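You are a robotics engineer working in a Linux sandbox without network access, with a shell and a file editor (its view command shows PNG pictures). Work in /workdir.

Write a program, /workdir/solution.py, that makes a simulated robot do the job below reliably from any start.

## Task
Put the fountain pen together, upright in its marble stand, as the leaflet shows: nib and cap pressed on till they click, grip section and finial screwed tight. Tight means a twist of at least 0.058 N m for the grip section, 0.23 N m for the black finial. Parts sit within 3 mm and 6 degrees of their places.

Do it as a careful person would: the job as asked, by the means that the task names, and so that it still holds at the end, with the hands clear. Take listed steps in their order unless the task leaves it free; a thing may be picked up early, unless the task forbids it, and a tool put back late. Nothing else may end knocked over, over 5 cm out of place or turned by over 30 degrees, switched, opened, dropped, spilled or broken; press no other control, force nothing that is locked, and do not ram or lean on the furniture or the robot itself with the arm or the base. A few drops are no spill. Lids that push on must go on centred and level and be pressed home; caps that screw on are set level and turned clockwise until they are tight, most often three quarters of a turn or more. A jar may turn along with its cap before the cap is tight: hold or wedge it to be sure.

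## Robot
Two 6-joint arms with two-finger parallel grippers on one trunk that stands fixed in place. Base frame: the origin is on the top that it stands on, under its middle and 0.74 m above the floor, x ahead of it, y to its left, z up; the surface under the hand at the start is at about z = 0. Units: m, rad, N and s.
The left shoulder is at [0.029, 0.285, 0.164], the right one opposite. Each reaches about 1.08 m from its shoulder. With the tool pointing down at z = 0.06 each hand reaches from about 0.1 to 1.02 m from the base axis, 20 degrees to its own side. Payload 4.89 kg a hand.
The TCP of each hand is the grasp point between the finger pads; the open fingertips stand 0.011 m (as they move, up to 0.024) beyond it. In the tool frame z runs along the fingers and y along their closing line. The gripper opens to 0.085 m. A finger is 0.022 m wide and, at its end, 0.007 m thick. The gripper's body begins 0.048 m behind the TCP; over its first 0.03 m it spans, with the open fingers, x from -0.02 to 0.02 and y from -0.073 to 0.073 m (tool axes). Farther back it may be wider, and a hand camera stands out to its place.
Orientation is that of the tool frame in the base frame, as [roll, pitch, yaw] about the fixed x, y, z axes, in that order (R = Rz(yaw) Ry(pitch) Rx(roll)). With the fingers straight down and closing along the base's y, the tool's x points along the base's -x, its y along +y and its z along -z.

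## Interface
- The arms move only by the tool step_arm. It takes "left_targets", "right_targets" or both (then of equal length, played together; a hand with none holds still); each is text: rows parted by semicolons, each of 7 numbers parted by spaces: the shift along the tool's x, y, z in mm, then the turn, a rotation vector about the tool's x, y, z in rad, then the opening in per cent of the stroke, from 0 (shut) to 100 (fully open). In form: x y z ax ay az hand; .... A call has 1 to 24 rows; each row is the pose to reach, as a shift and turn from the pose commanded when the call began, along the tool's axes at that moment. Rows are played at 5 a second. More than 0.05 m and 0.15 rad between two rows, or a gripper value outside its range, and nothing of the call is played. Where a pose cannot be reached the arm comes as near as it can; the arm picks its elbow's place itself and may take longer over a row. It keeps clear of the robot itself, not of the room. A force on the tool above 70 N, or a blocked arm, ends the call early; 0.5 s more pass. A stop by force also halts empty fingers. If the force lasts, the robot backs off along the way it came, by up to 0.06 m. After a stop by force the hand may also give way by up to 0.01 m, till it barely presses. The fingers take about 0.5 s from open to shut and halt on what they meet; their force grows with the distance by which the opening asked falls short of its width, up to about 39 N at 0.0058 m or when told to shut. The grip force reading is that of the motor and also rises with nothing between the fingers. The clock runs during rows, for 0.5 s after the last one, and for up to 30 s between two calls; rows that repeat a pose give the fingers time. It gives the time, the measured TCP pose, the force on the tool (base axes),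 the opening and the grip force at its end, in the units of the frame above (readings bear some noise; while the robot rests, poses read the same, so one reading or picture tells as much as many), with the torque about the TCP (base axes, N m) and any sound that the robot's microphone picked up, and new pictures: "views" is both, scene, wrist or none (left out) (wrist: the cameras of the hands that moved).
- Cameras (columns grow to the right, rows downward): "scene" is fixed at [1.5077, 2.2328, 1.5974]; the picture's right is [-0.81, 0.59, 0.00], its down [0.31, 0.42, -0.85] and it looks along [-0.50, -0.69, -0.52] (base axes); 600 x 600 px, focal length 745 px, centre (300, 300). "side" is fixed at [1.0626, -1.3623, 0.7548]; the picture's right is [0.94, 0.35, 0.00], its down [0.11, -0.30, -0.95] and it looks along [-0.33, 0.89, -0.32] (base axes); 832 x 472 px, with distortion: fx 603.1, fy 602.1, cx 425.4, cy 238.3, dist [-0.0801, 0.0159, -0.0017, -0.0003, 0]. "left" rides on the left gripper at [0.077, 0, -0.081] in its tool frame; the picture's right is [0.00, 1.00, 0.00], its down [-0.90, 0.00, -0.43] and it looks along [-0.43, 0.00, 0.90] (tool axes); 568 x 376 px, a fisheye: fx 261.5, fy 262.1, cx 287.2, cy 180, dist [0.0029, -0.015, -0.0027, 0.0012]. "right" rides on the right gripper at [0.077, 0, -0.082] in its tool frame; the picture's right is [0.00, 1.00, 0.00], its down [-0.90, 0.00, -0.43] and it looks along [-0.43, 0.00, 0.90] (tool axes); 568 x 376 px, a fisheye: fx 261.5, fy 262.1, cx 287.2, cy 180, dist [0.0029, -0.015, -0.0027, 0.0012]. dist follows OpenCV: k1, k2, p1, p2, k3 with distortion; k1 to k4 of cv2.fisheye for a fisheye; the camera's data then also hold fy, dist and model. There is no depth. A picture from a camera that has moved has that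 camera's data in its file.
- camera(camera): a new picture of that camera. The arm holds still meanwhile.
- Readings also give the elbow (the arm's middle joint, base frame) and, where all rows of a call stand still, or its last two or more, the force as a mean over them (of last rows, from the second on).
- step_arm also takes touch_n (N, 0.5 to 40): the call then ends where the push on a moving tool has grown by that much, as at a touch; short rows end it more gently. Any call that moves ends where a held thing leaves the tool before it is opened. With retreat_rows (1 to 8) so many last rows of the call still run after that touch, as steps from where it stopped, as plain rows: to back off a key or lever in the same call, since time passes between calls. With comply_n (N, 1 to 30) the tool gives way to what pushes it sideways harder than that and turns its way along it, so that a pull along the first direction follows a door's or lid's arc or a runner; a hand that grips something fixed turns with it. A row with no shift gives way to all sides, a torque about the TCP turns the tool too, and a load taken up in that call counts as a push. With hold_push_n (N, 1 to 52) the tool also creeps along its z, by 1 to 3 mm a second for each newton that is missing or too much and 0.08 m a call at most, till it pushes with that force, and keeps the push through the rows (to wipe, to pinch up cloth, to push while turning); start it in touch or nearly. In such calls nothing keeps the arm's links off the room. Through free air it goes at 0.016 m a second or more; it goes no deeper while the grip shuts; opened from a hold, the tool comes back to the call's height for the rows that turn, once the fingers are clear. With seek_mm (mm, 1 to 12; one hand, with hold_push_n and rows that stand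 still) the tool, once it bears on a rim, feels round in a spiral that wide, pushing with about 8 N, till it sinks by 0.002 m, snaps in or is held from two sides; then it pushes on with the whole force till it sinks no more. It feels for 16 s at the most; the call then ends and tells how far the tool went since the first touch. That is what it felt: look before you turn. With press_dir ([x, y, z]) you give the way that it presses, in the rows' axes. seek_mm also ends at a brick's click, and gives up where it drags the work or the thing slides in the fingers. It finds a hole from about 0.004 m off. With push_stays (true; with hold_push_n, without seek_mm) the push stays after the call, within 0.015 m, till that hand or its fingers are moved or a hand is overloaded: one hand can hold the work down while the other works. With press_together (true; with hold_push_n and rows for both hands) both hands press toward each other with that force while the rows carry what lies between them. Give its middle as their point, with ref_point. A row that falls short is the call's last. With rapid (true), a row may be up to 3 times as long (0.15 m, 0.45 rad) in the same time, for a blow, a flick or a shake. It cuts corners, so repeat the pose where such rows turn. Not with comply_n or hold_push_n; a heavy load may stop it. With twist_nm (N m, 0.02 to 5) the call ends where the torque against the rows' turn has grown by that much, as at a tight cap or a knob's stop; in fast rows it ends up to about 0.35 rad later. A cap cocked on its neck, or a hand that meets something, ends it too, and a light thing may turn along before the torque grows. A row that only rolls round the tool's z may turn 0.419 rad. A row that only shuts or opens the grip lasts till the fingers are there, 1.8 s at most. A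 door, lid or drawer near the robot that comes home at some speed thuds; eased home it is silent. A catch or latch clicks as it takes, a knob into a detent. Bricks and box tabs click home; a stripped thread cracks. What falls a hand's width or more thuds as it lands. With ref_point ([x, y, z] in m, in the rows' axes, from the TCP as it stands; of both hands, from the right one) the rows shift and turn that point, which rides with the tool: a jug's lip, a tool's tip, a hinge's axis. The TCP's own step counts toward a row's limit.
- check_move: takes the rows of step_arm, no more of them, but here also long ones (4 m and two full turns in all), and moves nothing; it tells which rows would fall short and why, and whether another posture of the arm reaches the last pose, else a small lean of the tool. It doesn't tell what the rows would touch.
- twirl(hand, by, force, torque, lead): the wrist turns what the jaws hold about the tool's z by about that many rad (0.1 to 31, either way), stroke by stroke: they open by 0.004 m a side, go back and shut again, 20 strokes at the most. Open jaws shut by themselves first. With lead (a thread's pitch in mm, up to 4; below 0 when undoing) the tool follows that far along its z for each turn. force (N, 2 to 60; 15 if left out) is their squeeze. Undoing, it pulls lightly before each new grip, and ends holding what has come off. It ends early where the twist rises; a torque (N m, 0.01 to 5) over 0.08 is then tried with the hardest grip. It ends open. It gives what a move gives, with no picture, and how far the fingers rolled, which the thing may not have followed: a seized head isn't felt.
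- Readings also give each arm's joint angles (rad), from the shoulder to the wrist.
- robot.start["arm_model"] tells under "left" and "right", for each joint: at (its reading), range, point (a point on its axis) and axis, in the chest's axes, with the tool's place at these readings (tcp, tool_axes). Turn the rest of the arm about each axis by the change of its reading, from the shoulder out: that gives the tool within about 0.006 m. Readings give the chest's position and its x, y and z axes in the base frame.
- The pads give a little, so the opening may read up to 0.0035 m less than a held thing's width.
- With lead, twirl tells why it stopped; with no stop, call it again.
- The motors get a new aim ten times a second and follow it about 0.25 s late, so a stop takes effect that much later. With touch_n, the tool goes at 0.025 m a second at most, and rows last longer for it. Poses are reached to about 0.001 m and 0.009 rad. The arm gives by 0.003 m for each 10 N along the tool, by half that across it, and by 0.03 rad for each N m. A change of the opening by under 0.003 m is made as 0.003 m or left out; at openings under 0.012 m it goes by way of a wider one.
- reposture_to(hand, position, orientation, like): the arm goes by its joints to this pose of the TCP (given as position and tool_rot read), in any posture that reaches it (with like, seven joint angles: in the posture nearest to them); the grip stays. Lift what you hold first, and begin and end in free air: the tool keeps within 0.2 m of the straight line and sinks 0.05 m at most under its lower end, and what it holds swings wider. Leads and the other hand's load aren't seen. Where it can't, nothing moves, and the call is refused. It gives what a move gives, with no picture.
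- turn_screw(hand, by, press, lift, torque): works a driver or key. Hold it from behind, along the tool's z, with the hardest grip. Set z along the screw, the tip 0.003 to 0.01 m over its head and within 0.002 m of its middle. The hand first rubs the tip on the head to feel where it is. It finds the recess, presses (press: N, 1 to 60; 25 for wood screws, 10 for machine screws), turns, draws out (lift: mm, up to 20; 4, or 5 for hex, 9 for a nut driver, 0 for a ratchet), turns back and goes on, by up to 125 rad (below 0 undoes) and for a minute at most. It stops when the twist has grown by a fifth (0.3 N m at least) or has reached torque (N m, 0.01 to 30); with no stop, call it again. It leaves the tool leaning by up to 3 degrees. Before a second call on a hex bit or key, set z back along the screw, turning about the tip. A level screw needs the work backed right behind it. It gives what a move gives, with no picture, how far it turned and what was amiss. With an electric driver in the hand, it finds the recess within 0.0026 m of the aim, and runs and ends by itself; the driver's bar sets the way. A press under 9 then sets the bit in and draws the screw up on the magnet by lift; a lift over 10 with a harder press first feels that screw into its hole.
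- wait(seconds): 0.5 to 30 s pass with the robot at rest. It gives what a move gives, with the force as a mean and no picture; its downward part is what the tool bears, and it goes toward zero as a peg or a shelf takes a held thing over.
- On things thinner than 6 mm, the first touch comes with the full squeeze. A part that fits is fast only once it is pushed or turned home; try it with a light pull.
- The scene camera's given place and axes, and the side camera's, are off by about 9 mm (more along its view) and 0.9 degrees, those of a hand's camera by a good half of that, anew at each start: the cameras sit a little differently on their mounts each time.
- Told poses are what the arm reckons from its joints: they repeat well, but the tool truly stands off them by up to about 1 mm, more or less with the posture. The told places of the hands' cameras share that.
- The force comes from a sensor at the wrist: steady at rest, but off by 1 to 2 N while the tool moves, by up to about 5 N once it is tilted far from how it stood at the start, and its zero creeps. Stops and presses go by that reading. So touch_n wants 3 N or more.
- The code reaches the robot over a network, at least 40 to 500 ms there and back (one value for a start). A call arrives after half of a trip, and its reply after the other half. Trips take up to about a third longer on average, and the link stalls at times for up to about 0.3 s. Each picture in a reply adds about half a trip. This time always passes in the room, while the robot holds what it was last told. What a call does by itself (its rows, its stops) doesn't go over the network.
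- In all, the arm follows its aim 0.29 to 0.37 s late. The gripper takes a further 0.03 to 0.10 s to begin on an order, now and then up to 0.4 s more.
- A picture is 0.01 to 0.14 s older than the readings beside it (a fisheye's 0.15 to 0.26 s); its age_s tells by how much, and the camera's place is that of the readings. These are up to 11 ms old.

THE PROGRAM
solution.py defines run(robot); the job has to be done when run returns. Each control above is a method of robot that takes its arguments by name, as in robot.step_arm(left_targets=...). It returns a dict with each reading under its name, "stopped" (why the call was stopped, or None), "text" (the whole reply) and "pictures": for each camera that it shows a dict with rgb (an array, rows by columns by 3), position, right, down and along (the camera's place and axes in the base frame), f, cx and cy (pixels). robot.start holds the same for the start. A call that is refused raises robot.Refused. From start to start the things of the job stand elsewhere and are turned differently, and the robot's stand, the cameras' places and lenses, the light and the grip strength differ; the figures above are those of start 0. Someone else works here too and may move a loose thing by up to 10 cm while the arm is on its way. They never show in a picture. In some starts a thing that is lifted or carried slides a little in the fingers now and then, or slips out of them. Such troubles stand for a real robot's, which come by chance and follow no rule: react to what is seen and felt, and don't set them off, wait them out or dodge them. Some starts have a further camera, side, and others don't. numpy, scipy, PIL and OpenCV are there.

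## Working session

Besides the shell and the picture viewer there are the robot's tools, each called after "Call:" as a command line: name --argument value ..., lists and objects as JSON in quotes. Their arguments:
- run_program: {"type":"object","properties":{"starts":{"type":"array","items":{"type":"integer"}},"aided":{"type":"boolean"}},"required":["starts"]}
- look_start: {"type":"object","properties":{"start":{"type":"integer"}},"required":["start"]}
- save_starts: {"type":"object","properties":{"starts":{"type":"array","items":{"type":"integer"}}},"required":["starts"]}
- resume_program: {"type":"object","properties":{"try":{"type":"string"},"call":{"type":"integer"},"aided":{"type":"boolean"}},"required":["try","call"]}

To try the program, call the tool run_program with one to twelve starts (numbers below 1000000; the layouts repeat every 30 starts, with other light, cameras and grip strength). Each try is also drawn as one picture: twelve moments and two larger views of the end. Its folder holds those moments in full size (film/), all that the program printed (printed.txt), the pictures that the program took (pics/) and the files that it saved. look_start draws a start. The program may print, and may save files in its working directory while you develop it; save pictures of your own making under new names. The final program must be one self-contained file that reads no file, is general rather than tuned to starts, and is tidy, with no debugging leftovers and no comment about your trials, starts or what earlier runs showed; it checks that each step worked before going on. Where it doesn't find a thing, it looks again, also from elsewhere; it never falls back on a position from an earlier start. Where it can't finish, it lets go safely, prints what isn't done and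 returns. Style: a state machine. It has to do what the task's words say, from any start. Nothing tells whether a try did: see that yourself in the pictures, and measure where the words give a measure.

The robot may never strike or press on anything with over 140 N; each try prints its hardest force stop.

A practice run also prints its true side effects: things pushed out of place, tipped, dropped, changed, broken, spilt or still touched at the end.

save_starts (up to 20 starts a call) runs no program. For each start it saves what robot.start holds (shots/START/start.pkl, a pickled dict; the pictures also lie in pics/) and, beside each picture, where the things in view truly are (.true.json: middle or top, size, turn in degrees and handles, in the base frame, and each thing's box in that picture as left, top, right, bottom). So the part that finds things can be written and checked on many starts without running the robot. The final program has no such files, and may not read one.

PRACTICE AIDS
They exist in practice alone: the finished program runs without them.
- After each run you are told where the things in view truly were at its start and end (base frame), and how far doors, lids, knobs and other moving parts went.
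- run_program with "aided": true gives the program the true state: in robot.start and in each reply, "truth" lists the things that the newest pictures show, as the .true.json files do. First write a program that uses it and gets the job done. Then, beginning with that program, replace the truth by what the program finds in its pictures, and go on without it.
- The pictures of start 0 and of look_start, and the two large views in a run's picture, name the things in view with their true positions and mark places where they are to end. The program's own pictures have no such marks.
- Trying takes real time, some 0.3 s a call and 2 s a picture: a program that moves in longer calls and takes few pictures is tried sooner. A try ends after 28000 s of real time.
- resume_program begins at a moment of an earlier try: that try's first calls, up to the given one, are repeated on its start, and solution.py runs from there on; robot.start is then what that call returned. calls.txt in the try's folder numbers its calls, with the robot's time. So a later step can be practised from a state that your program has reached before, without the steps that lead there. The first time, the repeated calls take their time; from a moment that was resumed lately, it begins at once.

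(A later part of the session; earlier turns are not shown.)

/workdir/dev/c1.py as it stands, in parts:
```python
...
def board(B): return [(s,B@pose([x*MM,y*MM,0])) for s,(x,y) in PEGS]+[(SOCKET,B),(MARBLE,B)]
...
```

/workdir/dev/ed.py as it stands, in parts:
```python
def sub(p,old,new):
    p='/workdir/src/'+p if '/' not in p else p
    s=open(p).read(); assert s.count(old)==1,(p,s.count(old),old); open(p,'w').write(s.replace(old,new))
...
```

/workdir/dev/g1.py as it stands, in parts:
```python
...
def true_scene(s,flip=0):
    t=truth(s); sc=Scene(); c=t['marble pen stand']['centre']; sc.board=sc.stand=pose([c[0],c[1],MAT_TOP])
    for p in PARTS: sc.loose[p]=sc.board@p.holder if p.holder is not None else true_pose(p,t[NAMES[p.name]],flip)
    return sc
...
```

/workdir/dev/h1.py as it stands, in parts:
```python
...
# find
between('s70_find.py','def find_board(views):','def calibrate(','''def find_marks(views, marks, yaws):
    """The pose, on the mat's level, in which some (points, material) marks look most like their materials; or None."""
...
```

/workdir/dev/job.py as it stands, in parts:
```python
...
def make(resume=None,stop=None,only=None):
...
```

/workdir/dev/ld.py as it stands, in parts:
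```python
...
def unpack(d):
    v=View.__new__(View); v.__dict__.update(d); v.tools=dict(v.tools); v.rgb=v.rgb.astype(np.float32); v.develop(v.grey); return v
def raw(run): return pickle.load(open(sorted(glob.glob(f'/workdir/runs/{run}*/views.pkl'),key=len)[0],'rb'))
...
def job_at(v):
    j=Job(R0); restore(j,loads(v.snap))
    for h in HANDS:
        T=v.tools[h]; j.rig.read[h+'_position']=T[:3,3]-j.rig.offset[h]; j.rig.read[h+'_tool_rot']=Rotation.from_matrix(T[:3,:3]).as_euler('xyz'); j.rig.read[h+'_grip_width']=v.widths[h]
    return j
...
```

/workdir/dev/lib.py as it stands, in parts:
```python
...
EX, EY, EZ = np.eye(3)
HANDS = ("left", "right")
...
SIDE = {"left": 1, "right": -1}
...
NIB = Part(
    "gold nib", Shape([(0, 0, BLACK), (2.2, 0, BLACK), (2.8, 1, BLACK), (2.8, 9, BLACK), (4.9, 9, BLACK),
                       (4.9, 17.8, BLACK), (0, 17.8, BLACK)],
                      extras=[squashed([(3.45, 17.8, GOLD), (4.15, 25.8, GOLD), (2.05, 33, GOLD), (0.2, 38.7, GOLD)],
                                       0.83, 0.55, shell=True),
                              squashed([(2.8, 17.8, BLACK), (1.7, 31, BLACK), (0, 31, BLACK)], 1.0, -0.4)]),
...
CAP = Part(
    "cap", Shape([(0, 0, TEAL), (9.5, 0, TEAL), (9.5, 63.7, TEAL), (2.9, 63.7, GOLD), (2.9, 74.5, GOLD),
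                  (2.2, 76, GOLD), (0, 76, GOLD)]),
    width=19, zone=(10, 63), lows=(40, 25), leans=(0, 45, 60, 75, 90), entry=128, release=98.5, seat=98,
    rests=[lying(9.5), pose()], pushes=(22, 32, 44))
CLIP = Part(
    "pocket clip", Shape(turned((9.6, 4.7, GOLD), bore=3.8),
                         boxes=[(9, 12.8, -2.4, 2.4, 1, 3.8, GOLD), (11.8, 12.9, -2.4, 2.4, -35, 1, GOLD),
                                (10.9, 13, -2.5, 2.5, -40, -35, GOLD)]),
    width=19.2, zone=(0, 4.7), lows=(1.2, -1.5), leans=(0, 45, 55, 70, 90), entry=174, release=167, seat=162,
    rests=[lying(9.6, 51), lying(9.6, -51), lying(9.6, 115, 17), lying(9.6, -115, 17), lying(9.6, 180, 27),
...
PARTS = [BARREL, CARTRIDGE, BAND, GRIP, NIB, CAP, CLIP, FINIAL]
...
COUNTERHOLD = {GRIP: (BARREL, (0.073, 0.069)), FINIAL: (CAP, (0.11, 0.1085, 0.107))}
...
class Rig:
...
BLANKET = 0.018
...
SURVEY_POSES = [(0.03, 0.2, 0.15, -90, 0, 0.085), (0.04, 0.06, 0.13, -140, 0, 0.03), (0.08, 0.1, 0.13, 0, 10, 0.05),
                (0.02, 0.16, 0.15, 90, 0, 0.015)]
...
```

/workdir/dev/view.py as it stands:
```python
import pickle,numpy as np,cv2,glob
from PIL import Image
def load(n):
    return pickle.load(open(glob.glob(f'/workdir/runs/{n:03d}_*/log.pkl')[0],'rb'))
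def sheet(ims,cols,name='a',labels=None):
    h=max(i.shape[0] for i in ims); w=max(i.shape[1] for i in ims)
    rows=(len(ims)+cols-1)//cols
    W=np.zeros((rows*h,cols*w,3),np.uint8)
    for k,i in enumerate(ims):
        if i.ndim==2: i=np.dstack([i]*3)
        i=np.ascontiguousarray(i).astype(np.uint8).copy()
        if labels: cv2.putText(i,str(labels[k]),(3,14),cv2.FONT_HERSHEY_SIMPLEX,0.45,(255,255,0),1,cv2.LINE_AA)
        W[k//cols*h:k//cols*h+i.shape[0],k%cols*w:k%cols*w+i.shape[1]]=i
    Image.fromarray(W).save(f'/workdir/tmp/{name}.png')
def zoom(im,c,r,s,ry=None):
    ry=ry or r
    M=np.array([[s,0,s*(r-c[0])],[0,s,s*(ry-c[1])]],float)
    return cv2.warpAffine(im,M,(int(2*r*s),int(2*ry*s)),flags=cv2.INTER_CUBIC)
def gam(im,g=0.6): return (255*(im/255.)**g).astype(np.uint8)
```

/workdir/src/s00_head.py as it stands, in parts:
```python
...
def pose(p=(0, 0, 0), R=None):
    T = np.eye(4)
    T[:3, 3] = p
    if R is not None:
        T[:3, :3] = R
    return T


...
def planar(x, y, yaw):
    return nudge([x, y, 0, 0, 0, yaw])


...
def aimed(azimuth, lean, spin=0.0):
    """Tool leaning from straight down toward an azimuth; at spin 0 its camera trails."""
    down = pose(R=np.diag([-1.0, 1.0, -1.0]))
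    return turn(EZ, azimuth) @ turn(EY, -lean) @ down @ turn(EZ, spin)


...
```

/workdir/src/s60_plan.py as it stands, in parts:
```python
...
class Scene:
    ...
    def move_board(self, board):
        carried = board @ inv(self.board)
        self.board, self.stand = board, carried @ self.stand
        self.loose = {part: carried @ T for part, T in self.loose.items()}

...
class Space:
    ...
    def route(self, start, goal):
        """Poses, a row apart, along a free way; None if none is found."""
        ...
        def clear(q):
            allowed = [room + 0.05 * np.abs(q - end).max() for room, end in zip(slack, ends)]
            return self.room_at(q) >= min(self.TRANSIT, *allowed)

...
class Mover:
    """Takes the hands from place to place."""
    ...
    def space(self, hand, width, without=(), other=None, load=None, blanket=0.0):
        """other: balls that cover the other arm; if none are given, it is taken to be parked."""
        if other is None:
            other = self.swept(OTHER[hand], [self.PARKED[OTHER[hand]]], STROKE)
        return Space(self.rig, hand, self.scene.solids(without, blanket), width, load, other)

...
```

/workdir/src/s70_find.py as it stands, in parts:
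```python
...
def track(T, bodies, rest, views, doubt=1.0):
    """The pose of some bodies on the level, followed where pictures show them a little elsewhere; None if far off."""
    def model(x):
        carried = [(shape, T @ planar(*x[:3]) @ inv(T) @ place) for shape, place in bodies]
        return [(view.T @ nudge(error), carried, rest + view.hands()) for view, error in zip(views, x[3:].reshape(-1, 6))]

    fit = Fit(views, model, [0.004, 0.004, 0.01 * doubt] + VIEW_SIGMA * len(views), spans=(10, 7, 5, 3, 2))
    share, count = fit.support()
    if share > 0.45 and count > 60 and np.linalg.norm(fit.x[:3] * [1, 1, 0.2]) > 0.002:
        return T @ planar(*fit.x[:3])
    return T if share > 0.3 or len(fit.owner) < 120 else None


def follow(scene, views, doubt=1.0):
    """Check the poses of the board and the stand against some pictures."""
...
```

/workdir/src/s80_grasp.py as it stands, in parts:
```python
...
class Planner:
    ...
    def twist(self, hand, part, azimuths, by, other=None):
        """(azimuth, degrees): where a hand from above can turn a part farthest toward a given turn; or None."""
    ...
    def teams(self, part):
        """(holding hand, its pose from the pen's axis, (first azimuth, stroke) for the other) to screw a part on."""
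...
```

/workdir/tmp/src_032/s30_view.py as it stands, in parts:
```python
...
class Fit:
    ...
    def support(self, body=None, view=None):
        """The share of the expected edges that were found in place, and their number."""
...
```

```bash
cd /workdir/dev && cat job.py build.py off.py g1.py && cat ld.py dry.py
```

```text
"""dev wrapper: logging, truth, state pickles.  solution.py: exec(open(job.py)); run=make(...)"""
import sys; sys.path.insert(0,'/workdir/dev')
import build, pickle, time, glob, os, traceback, copy, io
exec(build.source())
np.set_printoptions(precision=4, suppress=True, linewidth=170)
NAMES={'barrel':'pen barrel','ink cartridge':'ink cartridge','gold band':'gold band','grip section':'grip section','gold nib':'gold nib','cap':'teal pen cap','pocket clip':'pocket clip','black finial':'black finial'}
class Pk(pickle.Pickler):
    def persistent_id(s,o):
        if isinstance(o,Part): return ('part',o.name)
        if isinstance(o,State): return ('state',o.name)
class Unpk(pickle.Unpickler):
    def persistent_load(s,i): return State[i[1]] if i[0]=='state' else next(p for p in PARTS if p.name==i[1])
SKIP=('rig','scene','mover','planner','n','log','t0','out','full','stop','truths','quiet')
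def snapshot(j):
    return dict(job={k:(str(v) if isinstance(v,Exception) else v) for k,v in j.__dict__.items() if k not in SKIP and isinstance(v,(list,dict,tuple,str,int,float,np.ndarray,np.number,type(None),Exception,set))},
        scene=dict(j.scene.__dict__),rig={k:v for k,v in j.rig.__dict__.items() if k in('offset','mount','grey','opening','heard')},n=j.n)
def dumps(o):
    f=io.BytesIO(); Pk(f).dump(o); return f.getvalue()
def loads(b): return Unpk(io.BytesIO(b)).load()
def restore(j,d):
    j.__dict__.update(d['job']); j.scene.__dict__.update(d['scene']); j.rig.__dict__.update(d['rig']); j.n=d['n']
    if j.scene.site is None: j.scene.site=j.scene.board
_locate,_refine,_calibrate,_track=locate,refine,calibrate,track
def track(T,*a,**k):
    r=_track(T,*a,**k)
    if J and (r is None or r is not T): J.say('  TRACK',len(a[0]),None if r is None else ((r-T)[:2,3]*1e3).round(1))
    return r
J=None
def locate(scene,views,parts):
    r=_locate(scene,views,parts)
    if J: J.say('  seen '+', '.join('%s %.2f%s'%(p.name[-4:],m,J.err(p,T)) for p,(m,T) in r.items() if m>0.2 or p is J.part))
    return r
def calibrate(rig,scene,views):
    f=_calibrate(rig,scene,views)
    if J: J.say('  cal %.2f n%d'%(f.support()[0],len(views)),scene.board[:2,3],'off',(f.x[3:6]*1e3).round(1),(f.x[12:15]*1e3).round(1))
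    return f
class Dev(Job):
    maxsearch,maxrecover=25,6
    def __init__(s,robot,stop=None):
        global J
        super().__init__(robot); J=s; s.n=0; s.log=[]; s.out=open('log.txt','w'); s.stop=stop; s.truths={}; s.full=[]; s.t0=time.time()
        call,look=s.rig.call,s.rig.look
        def counted(name,**k):
            s.n+=1; r=call(name,**k)
            for t in r.get('truth') or []: s.truths[t['name']]=t
            if r.get('stopped') or r.get('heard'):
                h='left' if 'left_targets' in k else 'right'
                s.say('  #%d %s %s F%s T%s w%.1f'%(s.n,(r.get('stopped') or '')[:60],r.get('heard') or '',r[h+'_contact_force'],r[h+'_wrist_torque'],r[h+'_grip_width']*1e3))
            return r
        def looked(h,pts):
            v=look(h,pts); d=dict(v.__dict__); d.update(rgb=v.rgb.astype(np.uint8),image=None,maps=None,broad=None,grey=s.rig.grey[h],tools=dict(v.tools),n=s.n,truth=s.rig.read.get('truth'),tag=s.full[-1][0],snap=dumps(snapshot(s)))
            s.log.append((v if s.full[-1][0].endswith('SURVEY') else None,d)); return v
        rows=s.rig.rows
        def rowed(*a,**k):
            r=rows(*a,**k)
            if r==SHORT: s.say('  #%d SHORT %s'%(s.n,a[0]))
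            return r
        s.rig.call,s.rig.look,s.rig.rows=counted,looked,rowed
    def say(s,*a): print(*a,file=s.out,flush=True)
    def err(s,p,T):
        t=s.truths.get(NAMES[p.name])
        return '' if t is None else '(%.0f)'%(np.linalg.norm(p.middle(T)[:2]-t['centre'][:2])*1e3)
    def fit_pen(s,hand,part,guesses,*a,**k):
        before=s.scene.stand; f=super().fit_pen(hand,part,guesses,*a,**k); held=part not in s.scene.pen
        T=inv(f.axis)@f.tool@f.hold if held else f.pen[part]; t=s.truths.get(NAMES[part.name])
        txt=''
        if held: D=inv(s.scene.held[hand][1])@f.hold; txt='dhold %s %.0f'%((D[:3,3]*1e3).round(1),angle(D[:3,2],EZ))
        s.say('  fit #%d %.2f/%d all %.2f'%(s.n,*f.support_of(part),f.support()[0]),(T[:3,3]*1e3).round(1),'tilt %.1f spin %.0f'%(angle(T[:3,2],EZ),spin_of(T)),txt,'st',((s.scene.stand-before)[:2,3]*1e3).round(1),
              '' if t is None else 'TRUE z%.0f t%s y%s'%(t['foot_top_z'][0]*1e3-9,t['tilt'],t['yaw']-90))
        return f
    def take(s,part,g):
        s.say('  grasp %s %.1f %s open %.0f'%(g.hand,g.merit,g.style and tuple(round(float(x),4) for x in g.style),g.opening*1e3)); super().take(part,g); s.say('  w%.1f'%(s.rig.width(g.hand)*1e3))
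    def step(s,state):
        name=s.todo[0].name[-4:].strip() if s.todo and s.todo[0] else ''
        s.full.append((name+' '+state.name,s.n,dumps((state,snapshot(s)))))
        if (s.stop and s.stop(s,state)) or s.visits[State.SEARCH]>s.maxsearch or s.visits[State.RECOVER]>s.maxrecover: s.say('STOP'); print('DEV STOP',s.full[-1][0]); return State.DONE
        s.say('%s %s #%d t%.0f r%.0f'%(name,state.name,s.n,s.rig.read['clock'],time.time()-s.t0))
        r=super().step(state)
        if r is State.RECOVER: s.say('  TROUBLE',s.trouble if isinstance(s.trouble,Trouble) else ''.join(traceback.format_exception(s.trouble))[-900:])
        if state is State.SURVEY:
            for v,d in s.log: d['T']=d['T'] if v is None else v.T
            s.log=[(None,d) for v,d in s.log]
        return r
    def go(s,state):
        try:
            while state is not State.DONE: state=s.step(state)
        except Exception: s.say(traceback.format_exc()); print(traceback.format_exc()[-700:])
        for v,d in s.log: d['T']=d['T'] if v is None else v.T
        pickle.dump([d for v,d in s.log],open('views.pkl','wb')); pickle.dump(dict(states=s.full,start={k:s.rig.robot.start[k] for k in('arm_model','chest position')}),open('states.pkl','wb'))
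        odd=collections.Counter(t for t,_,_ in s.full if t.split()[-1] in('RECOVER','SEARCH','LAY_DOWN','SHOVE','GIVE_UP'))
        print('calls',s.n,'clock %.0f real %.0f'%(s.rig.read['clock'],time.time()-s.t0),dict(odd))
def make(resume=None,stop=None,only=None):
    def run(robot):
        state=State.SURVEY
        if resume:
            D=pickle.load(open(sorted(glob.glob(f'/workdir/runs/{resume[0]}*/states.pkl'),key=len)[0],'rb'))
            for k,v in D['start'].items(): robot.start.setdefault(k,v)
        j=Dev(robot,stop)
        if only:
            j.todo=[None]+only[int(os.getcwd().split('start')[-1].split('_')[0])%30]; j.stop=lambda j,state: state is State.INSERT
        if resume:
            state,d=loads([b for t,n,b in D['states'] if n==resume[1]][0]); restore(j,d)
        j.go(state)
    return run
import glob
def source(upto='s99'):
    return ''.join(open(f).read() for f in sorted(glob.glob('/workdir/src/s*.py')) if f.split('/')[-1][:3] <= upto)
def write_lib():
    open('/workdir/dev/lib.py','w').write(source())
if __name__=='__main__':
    write_lib()
from vdev import *
import json,glob,time,re
NAMES={'barrel':'pen barrel','ink cartridge':'ink cartridge','gold band':'gold band','grip section':'grip section','gold nib':'gold nib','cap':'teal pen cap','pocket clip':'pocket clip','black finial':'black finial'}
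def truth(s):
    d={}
    for f in glob.glob(f'/workdir/shots/{s%30}/pics/*.true.json'):
        for t in json.load(open(f))['things']: d[t['name']]=t
    return d
def unpack(d):
    v=View.__new__(View); v.__dict__.update(d); v.tools=dict(v.tools); v.rgb=v.rgb.astype(np.float32); v.develop(v.grey); return v
class FakeRig:
    def __init__(s): s.offset={h:np.zeros(3) for h in HANDS}; s.mount={h:MOUNT for h in HANDS}
def survey(path):
    V=[unpack(d) for d in pickle.load(open(path+'/views.pkl','rb'))][:10]
    scene=Scene(); scene.board=find_board(V[:2]); rig=FakeRig(); calibrate(rig,scene,V)
    scene.loose={p:scene.board@p.holder for p in PARTS if p.holder is not None}
    return V,scene,rig
from off import *
st=pickle.load(open('/workdir/shots/0/start.pkl','rb'))
class R: start=st
def true_pose(p,tr,flip=0):
    T=turn(EZ,tr['yaw']+(270 if p is CLIP else 90+flip))@(p.rests[1] if p is CLIP else p.rests[0]); m=p.middle(T)
    return shifted(T,[tr['centre'][0]-m[0],tr['centre'][1]-m[1],MAT_TOP])
def true_scene(s,flip=0):
    t=truth(s); sc=Scene(); c=t['marble pen stand']['centre']; sc.board=sc.stand=pose([c[0],c[1],MAT_TOP])
    for p in PARTS: sc.loose[p]=sc.board@p.holder if p.holder is not None else true_pose(p,t[NAMES[p.name]],flip)
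    return sc
if __name__=='__main__':
  import sys
  for s in map(int,sys.argv[2:]):
    sc=true_scene(s,int(sys.argv[1])); rig=Rig(R); pl=Planner(Mover(rig,sc)); out=[]; t0=time.time()
    for p in PARTS:
        rooms={}; P=sc.loose[p]
        G=best_first(itertools.islice(pl.direct(p,P,rooms),12))
        if G: o='%.1f%s%d/%d%s'%(G[0].merit,G[0].hand[0],G[0].style[0],G[0].style[1],'t' if G[0].opening-p.width<0.006 else '')
        else:
            o='NONE'
            for g in itertools.islice(pl.reachable(p,pl.pinches(p,P)),4):
                Q=next(pl.resting_places(g.hand,p,inv(g.tool)@P,P,rooms),None); o='NOSPOT'
                if Q is not None: o='RELAY%s%.1f w%.0f'%(g.hand[0],g.merit,g.width*1e3); break
        out.append(p.name[-4:]+':'+o)
        del sc.loose[p]; sc.pen[p]=pose(p.seat*EZ)
    print(s,' '.join(out[3:]),'%.0fs'%(time.time()-t0), [o for o in out[:3] if '0/0' not in o[8:] or 't' in o[5:]],flush=True)
"""offline loader for Job runs"""
exec(open('/workdir/dev/job.py').read())
from view import sheet,zoom,gam
from PIL import Image
def unpack(d):
    v=View.__new__(View); v.__dict__.update(d); v.tools=dict(v.tools); v.rgb=v.rgb.astype(np.float32); v.develop(v.grey); return v
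def raw(run): return pickle.load(open(sorted(glob.glob(f'/workdir/runs/{run}*/views.pkl'),key=len)[0],'rb'))
def views(run,*ns): return [unpack(d) for d in raw(run) if d['n'] in ns]
st0=pickle.load(open('/workdir/shots/0/start.pkl','rb'))
class R0: start=st0
def job_at(v):
    j=Job(R0); restore(j,loads(v.snap))
    for h in HANDS:
        T=v.tools[h]; j.rig.read[h+'_position']=T[:3,3]-j.rig.offset[h]; j.rig.read[h+'_tool_rot']=Rotation.from_matrix(T[:3,:3]).as_euler('xyz'); j.rig.read[h+'_grip_width']=v.widths[h]
    return j
def draw(v,fitted,rest=(),c=None,r=None,s=2,span=2,g=0.8,ry=None,cam=None):
    kept=v.T; v.T=v.T if cam is None else cam
    if c is None: c=v.size/2; r=c[0]; ry=c[1]
    elif len(c)==3: c=v.project(np.array(c))
    ry=ry or r; im=gam(zoom(v.rgb.astype(np.uint8),c,r,s,ry),g)
    if len(fitted):
      o,loc,pix,n,i,ou=expected_edges(v,list(fitted)+list(rest),len(fitted))
      if len(o):
        f,cl=seek_edges(v,pix,n,i,ou,span)
        for p,q,k in zip(pix,pix+f[:,None]*n,cl):
            P=(p-c+[r,ry])*s; Q=(q-c+[r,ry])*s
            cv2.circle(im,tuple((P*16).astype(int)),10,(255,0,0) if k>0 else (255,0,255),-1,cv2.LINE_AA,4)
            if k>0: cv2.line(im,tuple((P*16).astype(int)),tuple((Q*16).astype(int)),(0,255,0),1,cv2.LINE_AA,4)
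    v.T=kept; return im
def tru(v,part): return next((t for t in v.truth or [] if t['name']==NAMES[part.name]),None)
"""dry replay of a state with a robot that follows exactly"""
exec(open('/workdir/dev/ld.py').read())
class Stop(Exception): pass
def dry(run,n,watch):
    D=pickle.load(open(f'/workdir/runs/{run}/states.pkl','rb'))
    v=unpack([d for d in raw(run) if d['n']<=n][-1]); j=job_at(v)
    state,d=loads([b for t,k,b in D['states'] if k==n][-1]); restore(j,d)
    def rows(hand,steps,openings=None,**o):
        here=j.rig.tool(hand); watch(j,hand,[here@S for S in steps]); T=here@steps[-1]
        j.rig.read[hand+'_position']=T[:3,3]-j.rig.offset[hand]; j.rig.read[hand+'_tool_rot']=Rotation.from_matrix(T[:3,:3]).as_euler('xyz')
        j.rig.read[hand+'_grip_width']=openings[-1] if openings else j.rig.opening[hand]
    def look(*a): raise Stop
    j.rig.rows,j.rig.look=rows,look
    try: j.step(state)
    except Stop: pass
    return j
```

```bash
cd /workdir/dev && cat q4.py q3.py rel.py yaws.py moved.py lg.sh; ls ../runs | tail -30; du -sh ../runs; df -h /workdir
```

```text
"""survey replay: merits and errors"""
exec(open('/workdir/dev/ld.py').read())
import sys,json
def truth(s):
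    d={}
    for f in glob.glob(f'/workdir/shots/{s%30}/pics/*.true.json'):
        for t in json.load(open(f))['things']: d[t['name']]=t
    return d
class FakeRig:
    def __init__(s): s.offset={h:np.zeros(3) for h in HANDS}; s.mount={h:MOUNT for h in HANDS}
for run in sys.argv[1:]:
    D=raw(run)[:10]; V=[unpack(d) for d in D]; tr=truth(int(run.split('start')[1]))
    if 'snap' in D[0]:
        last=loads(raw(run)[10]['snap'])['rig']
        for v in V: v.tools[v.hand]=shifted(v.tools[v.hand],-last['offset'][v.hand]*0); v.T=v.tools[v.hand]@MOUNT
    sc=Scene(); sc.board=sc.stand=find_board(V[:2]); rig=FakeRig(); f=_calibrate(rig,sc,V)
    sc.loose={p:sc.board@p.holder for p in PARTS if p.holder is not None}
    seen=_locate(sc,V,PARTS)
    print(run,'%.2f'%f.support()[0],(sc.board[:2,3]*1e3).round(1),[(rig.offset[h]*1e3).round(1) for h in HANDS],' '.join('%s %.2f(%.0f)'%(p.name[-4:],m,1e3*np.linalg.norm(p.middle(T)[:2]-tr[NAMES[p.name]]['centre'][:2])) for p,(m,T) in seen.items()),flush=True)
"""replay first ALIGN fits and VERIFY fits against truth"""
exec(open('/workdir/dev/ld.py').read())
import sys
def pairs(run):
    D=raw(run); seen=set()
    for a,b in zip(D,D[1:]):
        if a['hand']=='left' and b['hand']=='right' and b['n']==a['n']+1 and a['tag']==b['tag'] and a['tag'].split()[-1] in('ALIGN','VERIFY') and a['tag'] not in seen:
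            seen.add(a['tag']); yield a,b
def ev(run):
    out=[]
    for a,b in pairs(run):
        V=[unpack(a),unpack(b)]; j=job_at(V[-1]); sc=j.scene; part=j.part; held=part not in sc.pen
        t=tru(V[1],part) or tru(V[0],part)
        if t is None: continue
        rest=part.seat+(MM if part.pushes else part.thread)
        f=j.best_fit(V,j.hand,part,[sc.held[j.hand][1] if held else shifted(sc.pen[part],(rest-sc.pen[part][2,3])*EZ)],1)
        T=inv(f.stand)@f.tool@f.hold if held else f.pen[part]
        e=(apply(T,part.shape.middle)[2]+0.009-t['centre'][2])*1e3
        D=(part.middle(f.tool@f.hold)-part.middle(f.tool@sc.held[j.hand][1]))*1e3 if held else None
        out.append('%s%s %.1f%s'%(a['tag'][:4].strip(),'' if held else '*',e,'(%.1f,%.1f,%.1f)'%tuple(D) if held else '')+' %.2f'%f.support_of(part)[0])
        if not held and part is not FINIAL:
            sc.pen[part]=pose(part.seat*EZ)@turn(EZ,spin_of(f.pen[part])); nx=PARTS[PARTS.index(part)+1]; r=nx.seat+(MM if nx.pushes else nx.thread); sc.pen[nx]=pose(r*EZ)
            f=j.best_fit(V,j.hand,nx,[sc.pen[nx]],1); out.append('ABSENT %s %.2f/%d dz%.0f'%(nx.name[-4:],*f.support_of(nx),(f.pen[nx][2,3]-r)*1e3))
    print(run[-7:],' | '.join(out),flush=True)
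for r in sys.argv[1:]: ev(r)
"""relative yaws over a run: grip-barrel, nib-grip, cap-grip, clip-cap, finial-cap"""
import pickle,sys,glob
def w(a): return (a+180)%360-180
for run in sys.argv[1:]:
    V=pickle.load(open(glob.glob(f'/workdir/runs/{run}/views.pkl')[0],'rb')); cur={}; print(run)
    for a,b,start in (('grip section','pen barrel','tion VERIFY'),('gold nib','grip section','nib FACE'),('teal pen cap','grip section','cap PRESS'),('pocket clip','teal pen cap','clip VERIFY'),('black finial','teal pen cap','nial VERIFY')):
        on=False; last=None; out=[]
        for d in V:
            on=on or d['tag']==start
            t={t['name']:t for t in d['truth'] or []}
            if on and a in t and b in t:
                k=w(t[a]['yaw']-t[b]['yaw'])
                if last is None or abs(w(k-last))>1.5: out.append('%s#%d %.0f'%(d['tag'],d['n'],k)); last=k
        print('   ',a[-4:],' | '.join(out))
import pickle,sys,glob
for run in sys.argv[1:]:
    V=pickle.load(open(glob.glob(f'/workdir/runs/{run}/views.pkl')[0],'rb')); last=None; out=[]; cur={}; on=False
    for d in V:
        on=on or d['tag']=='nib FACE'
        for t in d['truth'] or []: cur[t['name']]=t['yaw']
        k=tuple(cur.get(n) for n in('pen barrel','gold nib','teal pen cap','pocket clip'))
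        if on and d['hand']=='right' and (last is None or max(abs(a-b) for a,b in zip(k,last))>1.5) and d['tag'].split()[-1] not in('FIND','PICK','SEARCH'): out.append('%s#%d %s'%(d['tag'],d['n'],' '.join('%.0f'%x for x in k))); last=k
    print(run,' | '.join(out))
import pickle,sys,glob,numpy as np
for run in sys.argv[1:]:
    V=pickle.load(open(glob.glob(f'/workdir/runs/{run}/views.pkl')[0],'rb')); last={}; out=[]
    for d in V:
        for t in d['truth'] or []:
            if t['name'] in('fountain pen leaflet','fountain pen board','marble pen stand'):
                k=(*t['centre'][:2],t['yaw'])
                if t['name'] in last and k!=last[t['name']][0]: out.append('%s #%d-%d %s %s'%(t['name'][-7:],last[t['name']][1],d['n'],d['tag'],k))
                last[t['name']]=k,d['n']
    print(run,' | '.join(out))
# lg.sh run from-pattern lines
sed -n "/$2/,\$p" /workdir/runs/$1/log.txt | sed 's/ the force on the tool change//; s/  st \[[^]]*\]//; s/stopped in //; s/ r[0-9]*$//' | cut -c1-150 | head -${3:-40}
028_start29
029_start0
030_start0
031_start1
031_start13
031_start22
031_start7
032_start1
032_start11
032_start13
032_start16
032_start19
032_start29
032_start6
032_start7
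033_start11
034_start11
035_start11
036_start11
037_start11
038_start11
039_start11
040_start11
041_start11
042_start11
043_start11
044_start11
045_start11
046_start6
047_start6
2.1G	../runs
Filesystem      Size  Used Avail Use% Mounted on
/dev/vda        252G  3.8G   78G   5% /
```

```bash
cd /workdir/dev && python build.py && sed -i 's/sc.board=sc.stand=pose/sc.site=sc.board=sc.stand=pose/' g1.py && cat > g9.py <<'E'
from g1 import *
import sys
for s in map(int,sys.argv[1:]):
    sc=true_scene(s); rig=Rig(R); mv=Mover(rig,sc); pl=Planner(mv); out=[]; t0=time.time()
    sv=''
    for hand in HANDS:
        for x,y,z,az,lean,op in SURVEY_POSES:
            tool=sc.board@pose([x,y*SIDE[hand],z])@aimed(az*SIDE[hand],lean)
            sv+='y' if mv.space(hand,op,blanket=BLANKET).route(mv.PARKED[hand],tool) else 'N'
    for p in PARTS:
        del sc.loose[p]; sc.untouched.discard(p); sc.pen[p]=pose((p.seat+p.thread)*EZ)
        if p in COUNTERHOLD:
            T=pl.teams(p); out.append('%s teams %d %s'%(p.name[-4:],len(T),T and (T[0][0],int(T[0][2][1]))))
        if p in(NIB,CAP,CLIP): out.append('%s %s'%(p.name[-4:],[ (w and int(w[1])) for w in (pl.twist(h,p,np.arange(0,360,10),90) for h in HANDS)]))
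    print(s,(sc.board[:2,3]*1e3).round(),sv,' | '.join(out),'%.0fs'%(time.time()-t0),flush=True)
E
python - <<'E'
import json,glob
from collections import defaultdict
d=defaultdict(list)
for s in range(30):
    for f in glob.glob(f'/workdir/shots/{s}/pics/*.true.json'):
        for t in json.load(open(f))['things']:
            if t['name']=='marble pen stand': c=tuple(t['centre'][:2])
    d[c].append(s)
print(dict(d))
E
(OMP_NUM_THREADS=1 timeout 560 python g1.py 0 $(seq 0 14) > ../tmp/g1a.txt 2>&1 &) ; OMP_NUM_THREADS=1 timeout 560 python g1.py 0 $(seq 15 29) > ../tmp/g1b.txt 2>&1; sleep 5; cat ../tmp/g1a.txt ../tmp/g1b.txt | cut -c1-200
```

```text
{(0.505, 0.0): [0, 9, 18, 24], (0.505, -0.05): [1], (0.455, 0.0): [2, 14, 21, 22, 23], (0.455, -0.05): [3, 27, 28], (0.505, 0.05): [4, 6], (0.455, -0.1): [5, 11, 17, 19, 20], (0.455, 0.1): [7, 12, 16], (0.505, 0.1): [8, 13, 15, 29], (0.455, 0.05): [10, 25, 26]}
0 tion:1.9r90/180  nib:2.8r45/180 cap:3.2l45/0 clip:2.5r90/180 nial:3.0l0/0 5s []
1 tion:2.9l90/180  nib:2.8l45/0 cap:3.1l75/0 clip:3.2l70/0 nial:3.0l0/0 6s []
2 tion:2.8l45/0  nib:2.8l45/0 cap:3.2l45/0 clip:3.2l45/0 nial:3.0l0/0 6s []
3 tion:2.9l90/180  nib:2.9l90/180 cap:3.2l45/0 clip:3.2l45/0 nial:3.0l0/0 6s []
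4 tion:2.8r90/180  nib:2.9r90/180 cap:RELAYl1.9 w19 clip:3.2r70/0 nial:3.0l0/0 5s []
5 tion:2.7l90/180  nib:2.4l45/0 cap:3.1l75/180 clip:3.2l70/0 nial:3.0l0/0 6s ['idge:2.9r15/0']
6 tion:2.8r90/180  nib:RELAYl1.7 w10 cap:3.0r90/180 clip:3.2r70/0 nial:3.0l0/0 6s []
7 tion:2.9r90/180  nib:RELAYr1.1 w10 cap:3.2r45/0 clip:3.2r70/0 nial:3.0l0/0 7s []
8 tion:2.9r90/180  nib:2.2r90/180t cap:2.8l75/0 clip:2.6r45/0 nial:3.0l0/0 6s []
9 tion:2.8l45/0  nib:2.8l45/0 cap:3.2l45/0 clip:3.2r45/0 nial:3.0l0/0 6s []
10 tion:1.8r90/180t  nib:2.9r90/180 cap:3.2r60/0 clip:3.2r70/0 nial:3.0l0/0 5s []
11 tion:2.9l90/180  nib:2.9l90/180 cap:3.2l45/0 clip:RELAYr1.9 w5 nial:3.0l0/0 5s ['idge:2.9r15/0']
12 tion:RELAYr1.6 w15  nib:RELAYr0.9 w10 cap:3.2r60/0 clip:2.6r90/180 nial:RELAYr1.1 w18 9s []
13 tion:2.9r90/180  nib:RELAYl1.1 w10 cap:3.1r75/0 clip:2.9r70/0t nial:RELAYr1.9 w18 7s []
14 tion:2.8l45/0  nib:2.8l45/0 cap:3.2r60/0 clip:3.2l45/0 nial:3.0r0/0 7s []
15 tion:2.9r90/180  nib:RELAYl0.5 w7 cap:3.2l60/0 clip:3.2r70/0 nial:3.0l0/0 5s []
16 tion:2.9r90/180  nib:RELAYr0.9 w10 cap:3.2r60/0 clip:3.2r70/0 nial:3.0r0/0 7s []
17 tion:2.9l90/180  nib:2.9l90/180 cap:3.2l45/0 clip:3.2l45/0 nial:3.0l0/0 6s ['idge:2.9r15/0']
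18 tion:2.8r45/0  nib:2.8l45/0 cap:3.2l45/0 clip:3.2l45/0 nial:3.0l0/0 6s []
19 tion:2.3l90/180  nib:2.9l90/180 cap:3.2l45/0 clip:3.2l70/0 nial:3.0l0/0 5s ['idge:2.9r15/0']
20 tion:2.7l75/180  nib:2.9l90/180 cap:3.2l60/180 clip:3.2l45/0 nial:3.0r0/0 7s ['idge:2.9r15/0']
21 tion:2.6l90/180  nib:2.8r45/180 cap:3.2l45/0 clip:NONE nial:3.0l0/0 6s []
22 tion:2.6l90/180  nib:2.6l90/180 cap:2.4l75/180 clip:3.2l70/0 nial:3.0l0/0 6s []
23 tion:2.6l90/180  nib:2.6l90/180 cap:2.9l75/0 clip:3.2r70/0 nial:3.0r0/0 5s []
24 tion:2.8r45/0  nib:2.4r45/0 cap:3.2l45/0 clip:3.2r45/0 nial:3.0r0/0 6s []
25 tion:2.9r90/180  nib:2.9r90/180 cap:3.1r75/0 clip:3.2r70/0 nial:3.0r0/0 5s []
26 tion:2.6r75/180  nib:RELAYr0.5 w7 cap:3.1r75/0 clip:RELAYr2.1 w5 nial:RELAYl1.6 w18 8s []
27 tion:2.9l90/180  nib:RELAYl0.8 w10 cap:3.2l45/0 clip:2.3l90/180 nial:3.0l0/0 6s []
28 tion:2.9l90/180  nib:RELAYl1.2 w10 cap:3.2l60/180 clip:3.2l45/0 nial:3.0l0/0 7s []
29 tion:2.9r90/180  nib:NONE cap:2.3r60/0 clip:3.2r45/0 nial:3.0l0/0 7s []
```

```bash
cd /workdir/dev && (OMP_NUM_THREADS=1 timeout 560 python g9.py 0 1 2 3 4 > ../tmp/g9a.txt 2>&1 &) ; OMP_NUM_THREADS=1 timeout 560 python g9.py 5 7 8 10 19 > ../tmp/g9b.txt 2>&1; sleep 8; cat ../tmp/g9a.txt ../tmp/g9b.txt | cut -c1-200
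cat > q7.py <<'E'
"""false alarms of follow / stand_missing on recorded views"""
exec(open('/workdir/dev/ld.py').read())
import sys
fits=[]
F0=Fit
class Fit(F0):
    def __init__(s,*a,**k): super().__init__(*a,**k); fits.append(s)
for run in sys.argv[1:]:
    D=raw(run); out=[]
    for i,d in enumerate(D):
        tag=d['tag'].split()[-1]
        if tag=='SEARCH' or (tag=='FIND' and D[i-1]['tag']==d['tag'] and (i+1==len(D) or D[i+1]['tag']!=d['tag'])):
            V=[unpack(x) for x in ([d] if tag=='SEARCH' else D[i-1:i+1])]; j=job_at(V[-1]); fits.clear(); b,s=j.scene.board,j.scene.stand
            try: follow(j.scene,V); r=''
            except Moved as e: r='MOVED!'
            if j.scene.board is not b and np.abs(j.scene.board-b).max()>1e-9 or np.abs(j.scene.stand-s).max()>1e-9: r+='SHIFT'
            out.append(r+'/'.join('%.2f,%d,%.1f'%(f.support()[0],len(f.owner),1e3*np.linalg.norm(f.x[:3]*[1,1,.2])) for f in fits))
    print(run[-7:],' '.join(out),flush=True)
E
OMP_NUM_THREADS=1 timeout 400 python q7.py 032_start19 032_start7 032_start13
```

```text
0 [505.   0.] yyyyyyyy tion teams 8 ('left', -160) |  nib [90, 90] | cap [90, 90] | clip [90, 90] | nial teams 36 ('left', -160) 6s
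1 [505. -50.] yyyyyyyy tion teams 11 ('left', -160) |  nib [90, 90] | cap [90, 90] | clip [90, 90] | nial teams 33 ('left', -160) 6s
2 [455.   0.] yyyyyyyy tion teams 7 ('left', -160) |  nib [90, 90] | cap [90, 90] | clip [90, 90] | nial teams 30 ('right', -160) 5s
3 [455. -50.] yyyyyyyy tion teams 13 ('left', -160) |  nib [90, 90] | cap [90, 90] | clip [90, 90] | nial teams 31 ('left', -160) 6s
4 [505.  50.] yyyyyyyy tion teams 9 ('right', -160) |  nib [90, 90] | cap [90, 90] | clip [90, 90] | nial teams 33 ('right', -160) 6s
5 [ 455. -100.] yyyyyyyy tion teams 12 ('left', -160) |  nib [90, 90] | cap [90, 90] | clip [90, 90] | nial teams 29 ('left', -160) 6s
7 [455. 100.] yyyyyyyy tion teams 9 ('right', -160) |  nib [90, 90] | cap [90, 90] | clip [90, 90] | nial teams 29 ('right', -160) 6s
8 [505. 100.] yyyyyyyy tion teams 8 ('right', -160) |  nib [90, 90] | cap [90, 90] | clip [90, 90] | nial teams 28 ('right', -160) 5s
10 [455.  50.] yyyyyyyy tion teams 11 ('right', -160) |  nib [90, 90] | cap [90, 90] | clip [90, 90] | nial teams 31 ('right', -160) 6s
19 [ 455. -100.] yyyyyyyy tion teams 10 ('left', -160) |  nib [90, 90] | cap [90, 90] | clip [90, 90] | nial teams 29 ('left', -160) 6s
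start19 0.91,351,0.3/0.64,240,0.8 0.90,339,0.6/0.62,37,0.4 0.92,405,0.2/0.74,399,0.4 0.92,172,0.6/0.00,0,0.0
_start7 0.86,315,0.3/0.75,103,0.5 0.85,331,0.9/0.44,95,11.6 0.84,429,0.5/0.71,211,1.2 0.88,361,0.1/0.65,53,2.2 0.94,382,0.9/0.00,0,0.0 SHIFT0.92,306,0.4/0.75,248,2.0 0.92,200,0.3/0.24,16,0.2 0.90,356,0.2/0.79,195,1.0 0.91,407,0.3/0.86,149,0.5 0.81,155,0.1/0.71,388,0.5
start13 0.93,292,0.1/0.74,218,0.1 0.93,329,0.4/0.58,112,1.2 0.91,367,0.5/0.75,239,0.6 0.91,342,0.2/0.72,220,1.0 0.89,170,0.9/0.73,125,1.7 0.94,156,0.8/0.00,0,0.0 0.90,114,0.4/0.59,60,12.7 0.73,60,0.7/0.79,311,1.7 0.89,46,0.5/0.65,1,0.6 0.99,28,0.5/0.81,24,0.7 0.00,0,0.0/0.00,0,0.0 0.97,29,0.0/0.00,0,0.0 0.90,221,0.3/0.76,252,1.5 SHIFT0.87,227,0.4/0.72,311,2.2
```

```bash
cd /workdir/dev && cat ed.py && cat > h2.py <<'E'
from ed import *
sub('s70_find.py','if share > 0.45 and count > 60 and','if share > 0.5 and count > 130 / np.sqrt(doubt) and')
E
PYTHONPATH=. python h2.py; python - <<'E'
import pickle
D=pickle.load(open('/workdir/runs/032_start7/states.pkl','rb'))
print([(t,n) for t,n,b in D['states']][:40])
E
```

```text
def sub(p,old,new):
    p='/workdir/src/'+p if '/' not in p else p
    s=open(p).read(); assert s.count(old)==1,(p,s.count(old),old); open(p,'w').write(s.replace(old,new))
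def between(p,a,b,new):
    p='/workdir/src/'+p if '/' not in p else p
    s=open(p).read(); i=s.index(a); j=s.index(b,i) if b else len(s); open(p,'w').write(s[:i]+new+s[j:])
[(' SURVEY', 0), (' NEXT', 23), ('rrel FIND', 23), ('rrel PICK', 27), ('rrel CARRY', 34), ('rrel ALIGN', 36), ('rrel ALIGN', 40), ('rrel INSERT', 45), ('rrel VERIFY', 48), ('rrel NEXT', 50), ('idge FIND', 50), ('idge PICK', 55), ('idge CARRY', 62), ('idge ALIGN', 64), ('idge ALIGN', 68), ('idge INSERT', 77), ('idge VERIFY', 81), ('idge NEXT', 83), ('band FIND', 83), ('band PICK', 88), ('band CARRY', 94), ('band ALIGN', 96), ('band ALIGN', 100), ('band INSERT', 109), ('band VERIFY', 112), ('band NEXT', 114), ('tion FIND', 114), ('tion PICK', 119), ('tion CARRY', 125), ('tion ALIGN', 128), ('tion ALIGN', 132), ('tion INSERT', 136), ('tion VERIFY', 139), ('tion HOLD', 141), ('tion SCREW', 150), ('tion SCREW', 176), ('tion TIGHTEN', 195), ('tion NEXT', 201), ('nib FIND', 201), ('nib PICK', 206)]
```

```bash
cd /workdir && sed -i 's/def make(resume=None,stop=None,only=None):/def make(resume=None,stop=None,only=None,tweak=None):/; s/^        j.go(state)/        if tweak: state=tweak(j) or state\n        j.go(state)/' dev/job.py && sed -i "s/        if r is State.RECOVER: s.say/        if state is State.RELOCATE: s.say('  board',s.scene.board[:2,3],'%.1f'%spin_of(s.scene.board),'stand',s.scene.stand[:2,3],'%.1f'%spin_of(s.scene.stand))\n        if r in(State.RECOVER,State.RELOCATE) and state is not State.RELOCATE: s.say/" dev/job.py && cat > solution.py <<'E'
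exec(open('/workdir/dev/job.py').read())
def tw(j):
    print('true',j.scene.board[:2,3],j.scene.stand[:2,3])
    j.scene.move_board(j.scene.board@planar(0.012,0.02,0.05)); j.scene.stand=j.scene.stand@planar(0.03,-0.04,0.35)
run=make(resume=('032_start7',83),tweak=tw,stop=lambda j,state: state is State.NEXT)
E
```

```text
(no output)
```

Call:
resume_program --try "032_start7" --call 83 --aided true

```text
start 7: the program ran to its end; ended at 201 s after 0 calls; force stops 0; side effects: none; picture: runs/048_start7/film.png
truly, at the start (base frame, m): pen barrel middle [0.545, -0.02, 0.053], turned 90.0 degrees; ink cartridge middle [0.545, -0.1, 0.05], turned 90.0 degrees; gold band middle [0.445, -0.02, 0.024], turned 90.0 degrees; pocket clip middle [0.421, 0.276, 0.018], turned -53.0 degrees; grip section middle [0.484, -0.142, 0.016], turned 35.0 degrees; gold nib middle [0.594, 0.282, 0.014], turned 21.0 degrees; teal pen cap middle [0.571, 0.013, 0.019], turned -80.0 degrees; black finial middle [0.393, 0.019, 0.018], turned -178.0 degrees; marble pen stand middle [0.455, 0.1, 0.035], turned 90.0 degrees; fountain pen board middle [0.465, 0.1, 0.03], turned 90.0 degrees; fountain pen leaflet middle [0.189, 0.1, 0.133], turned 90.0 degrees
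truly, at the end (base frame, m): pen barrel middle [0.455, 0.099, 0.075], turned 89.0 degrees; ink cartridge middle [0.455, 0.099, 0.084], turned 100.0 degrees; gold band middle [0.445, -0.02, 0.024], turned 90.0 degrees; pocket clip middle [0.421, 0.276, 0.018], turned -53.0 degrees; grip section middle [0.484, -0.142, 0.016], turned 35.0 degrees; gold nib middle [0.594, 0.282, 0.014], turned 21.0 degrees; teal pen cap middle [0.571, 0.013, 0.019], turned -80.0 degrees; black finial middle [0.393, 0.019, 0.018], turned -178.0 degrees; marble pen stand middle [0.455, 0.1, 0.035], turned 90.0 degrees; fountain pen board middle [0.465, 0.1, 0.03], turned 90.0 degrees; fountain pen leaflet middle [0.189, 0.1, 0.133], turned 90.0 degrees; green peg stamp middle [0.55, 0.24, -0.211], turned 90.0 degrees; iron foot middle [0.44, 0.1, -0.226], turned 90.0 degrees; stamp carousel board middle [0.45, 0.1, -0.239], turned 90.0 degrees; purple peg stamp middle [0.55, 0.315, -0.211], turned 90.0 degrees
true [0.455  0.0998] [0.4555 0.0992]
DEV STOP idge NEXT
calls 83 clock 200 real 0 {}
```

```bash
cd /workdir && sed -i 's/state is State.NEXT)/state is State.NEXT and j.part is BAND)/' solution.py
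```

```text
(no output)
```

Call:
resume_program --try "032_start7" --call 83 --aided true

```text
start 7: the program ran to its end; ended at 392 s after 70 calls; force stops 0; side effects: none; picture: runs/049_start7/film.png
truly, at the start (base frame, m): pen barrel middle [0.545, -0.02, 0.053], turned 90.0 degrees; ink cartridge middle [0.545, -0.1, 0.05], turned 90.0 degrees; gold band middle [0.445, -0.02, 0.024], turned 90.0 degrees; pocket clip middle [0.421, 0.276, 0.018], turned -53.0 degrees; grip section middle [0.484, -0.142, 0.016], turned 35.0 degrees; gold nib middle [0.594, 0.282, 0.014], turned 21.0 degrees; teal pen cap middle [0.571, 0.013, 0.019], turned -80.0 degrees; black finial middle [0.393, 0.019, 0.018], turned -178.0 degrees; marble pen stand middle [0.455, 0.1, 0.035], turned 90.0 degrees; fountain pen board middle [0.465, 0.1, 0.03], turned 90.0 degrees; fountain pen leaflet middle [0.189, 0.1, 0.133], turned 90.0 degrees
truly, at the end (base frame, m): pen barrel middle [0.455, 0.1, 0.075], turned 89.0 degrees; ink cartridge middle [0.455, 0.099, 0.084], turned 100.0 degrees; gold band middle [0.457, 0.099, 0.114], turned 91.0 degrees; pocket clip middle [0.421, 0.276, 0.018], turned -53.0 degrees; grip section middle [0.484, -0.142, 0.016], turned 35.0 degrees; gold nib middle [0.594, 0.282, 0.014], turned 21.0 degrees; teal pen cap middle [0.571, 0.013, 0.019], turned -80.0 degrees; black finial middle [0.393, 0.019, 0.018], turned -178.0 degrees; fountain pen board middle [0.465, 0.1, 0.03], turned 90.0 degrees; marble pen stand middle [0.455, 0.1, 0.035], turned 90.0 degrees; green peg stamp middle [0.55, 0.24, -0.211], turned 90.0 degrees; brass washer middle [0.56, -0.03, -0.228], turned 90.0 degrees; iron foot middle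 [0.44, 0.1, -0.226], turned 90.0 degrees; stamp carousel board middle [0.45, 0.1, -0.239], turned 90.0 degrees; brass washer middle [0.56, -0.09, -0.228], turned 90.0 degrees; purple peg stamp middle [0.55, 0.315, -0.211], turned 90.0 degrees
true [0.455  0.0998] [0.4555 0.0992]
DEV STOP band NEXT
calls 153 clock 391 real 275 {'band RECOVER': 1, 'band SEARCH': 7}
```

```bash
cd /workdir && bash dev/lg.sh 049_start7 "^band FIND" 50
```

```text
band FIND #83 t200
  TRACK 8 None
  TROUBLE the board is not where it was
band RELOCATE #88 t215
  TRACK 8 [-2.8 -0.4]
  TRACK 4 [12.2 -3.8]
  board [0.4552 0.0996] 0.1 stand [0.4575 0.098 ] -0.2
band RECOVER #94 t227
band FIND #94 t227
  TRACK 4 [-2.2  2. ]
  seen nial 0.89(0), tion 0.82(1), band 0.77(0), cap 0.67(25)
band PICK #98 t238
  grasp right 3.4 (0.0, 0.0, -0.002, 0.011) open 28
  w18.9
band CARRY #104 t252
band ALIGN #105 t256
  fit #107 0.84/86 all 0.76 [ -1.8   2.2 125. ] tilt 0.9 spin 0 dhold [-0.5  0.1 -1.2] 0 st [ 0.2 -0.3] TRUE z126 t0 y0.0
band ALIGN #109 t267
  fit #111 0.87/82 all 0.74 [ -1.1   0.2 114.3] tilt 0.4 spin -0 dhold [-0.8  0.2 -0.9] 0 st [ 0.3 -0.1] TRUE z116 t1 y0.0
band INSERT #112 t269
  #113 row 10 (right hand):  F[0.9, -0.9, 1.6] T[0.14, 0.13, 0.01] w18.9
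band ALIGN #114 t273
  fit #116 0.83/75 all 0.74 [ -0.1  -0.4 115. ] tilt 0.5 spin 0 dhold [-0.4  0.1 -0.6] 1 st [ 0.1 -0.1] TRUE z117 t0 y0.0
band INSERT #120 t278
  #121 row 11 (right hand):  F[0.7, -0.1, 1.2] T[0.02, 0.11, 0.02] w18.9
band VERIFY #123 t285
  fit #125 0.90/44 all 0.80 [-0.4  0.2 95.1] tilt 0.1 spin 0 TRUE z95 t33 y1.0
band VERIFY #127 t314
  fit #129 0.51/49 all 0.72 [  0.1   0.  101.5] tilt 0.0 spin 0 TRUE z95 t33 y1.0
band VERIFY #132 t332
  fit #134 0.37/30 all 0.73 [  1.5  -0.5 101.8] tilt 0.3 spin 0 TRUE z95 t33 y1.0
band SEARCH #134 t332
  seen nial 0.93(0), band 0.10(152)
band SEARCH #138 t351
  seen clip 0.60(2), band 0.07(184)
band SEARCH #140 t357
  seen nial 0.92(1), cap 0.72(1), band 0.13(121)
band SEARCH #143 t366
  seen clip 0.88(1), band 0.12(164)
band SEARCH #146 t376
  seen nial 0.89(1), band 0.18(184)
band SEARCH #148 t382
  seen  nib 0.84(0), band 0.01(184)
band SEARCH #151 t391
band VERIFY #151 t391
  fit #153 0.69/4 all 0.63 [ 0.  -0.  91.8] tilt 0.0 spin 0 TRUE z95 t33 y1.0
STOP
```

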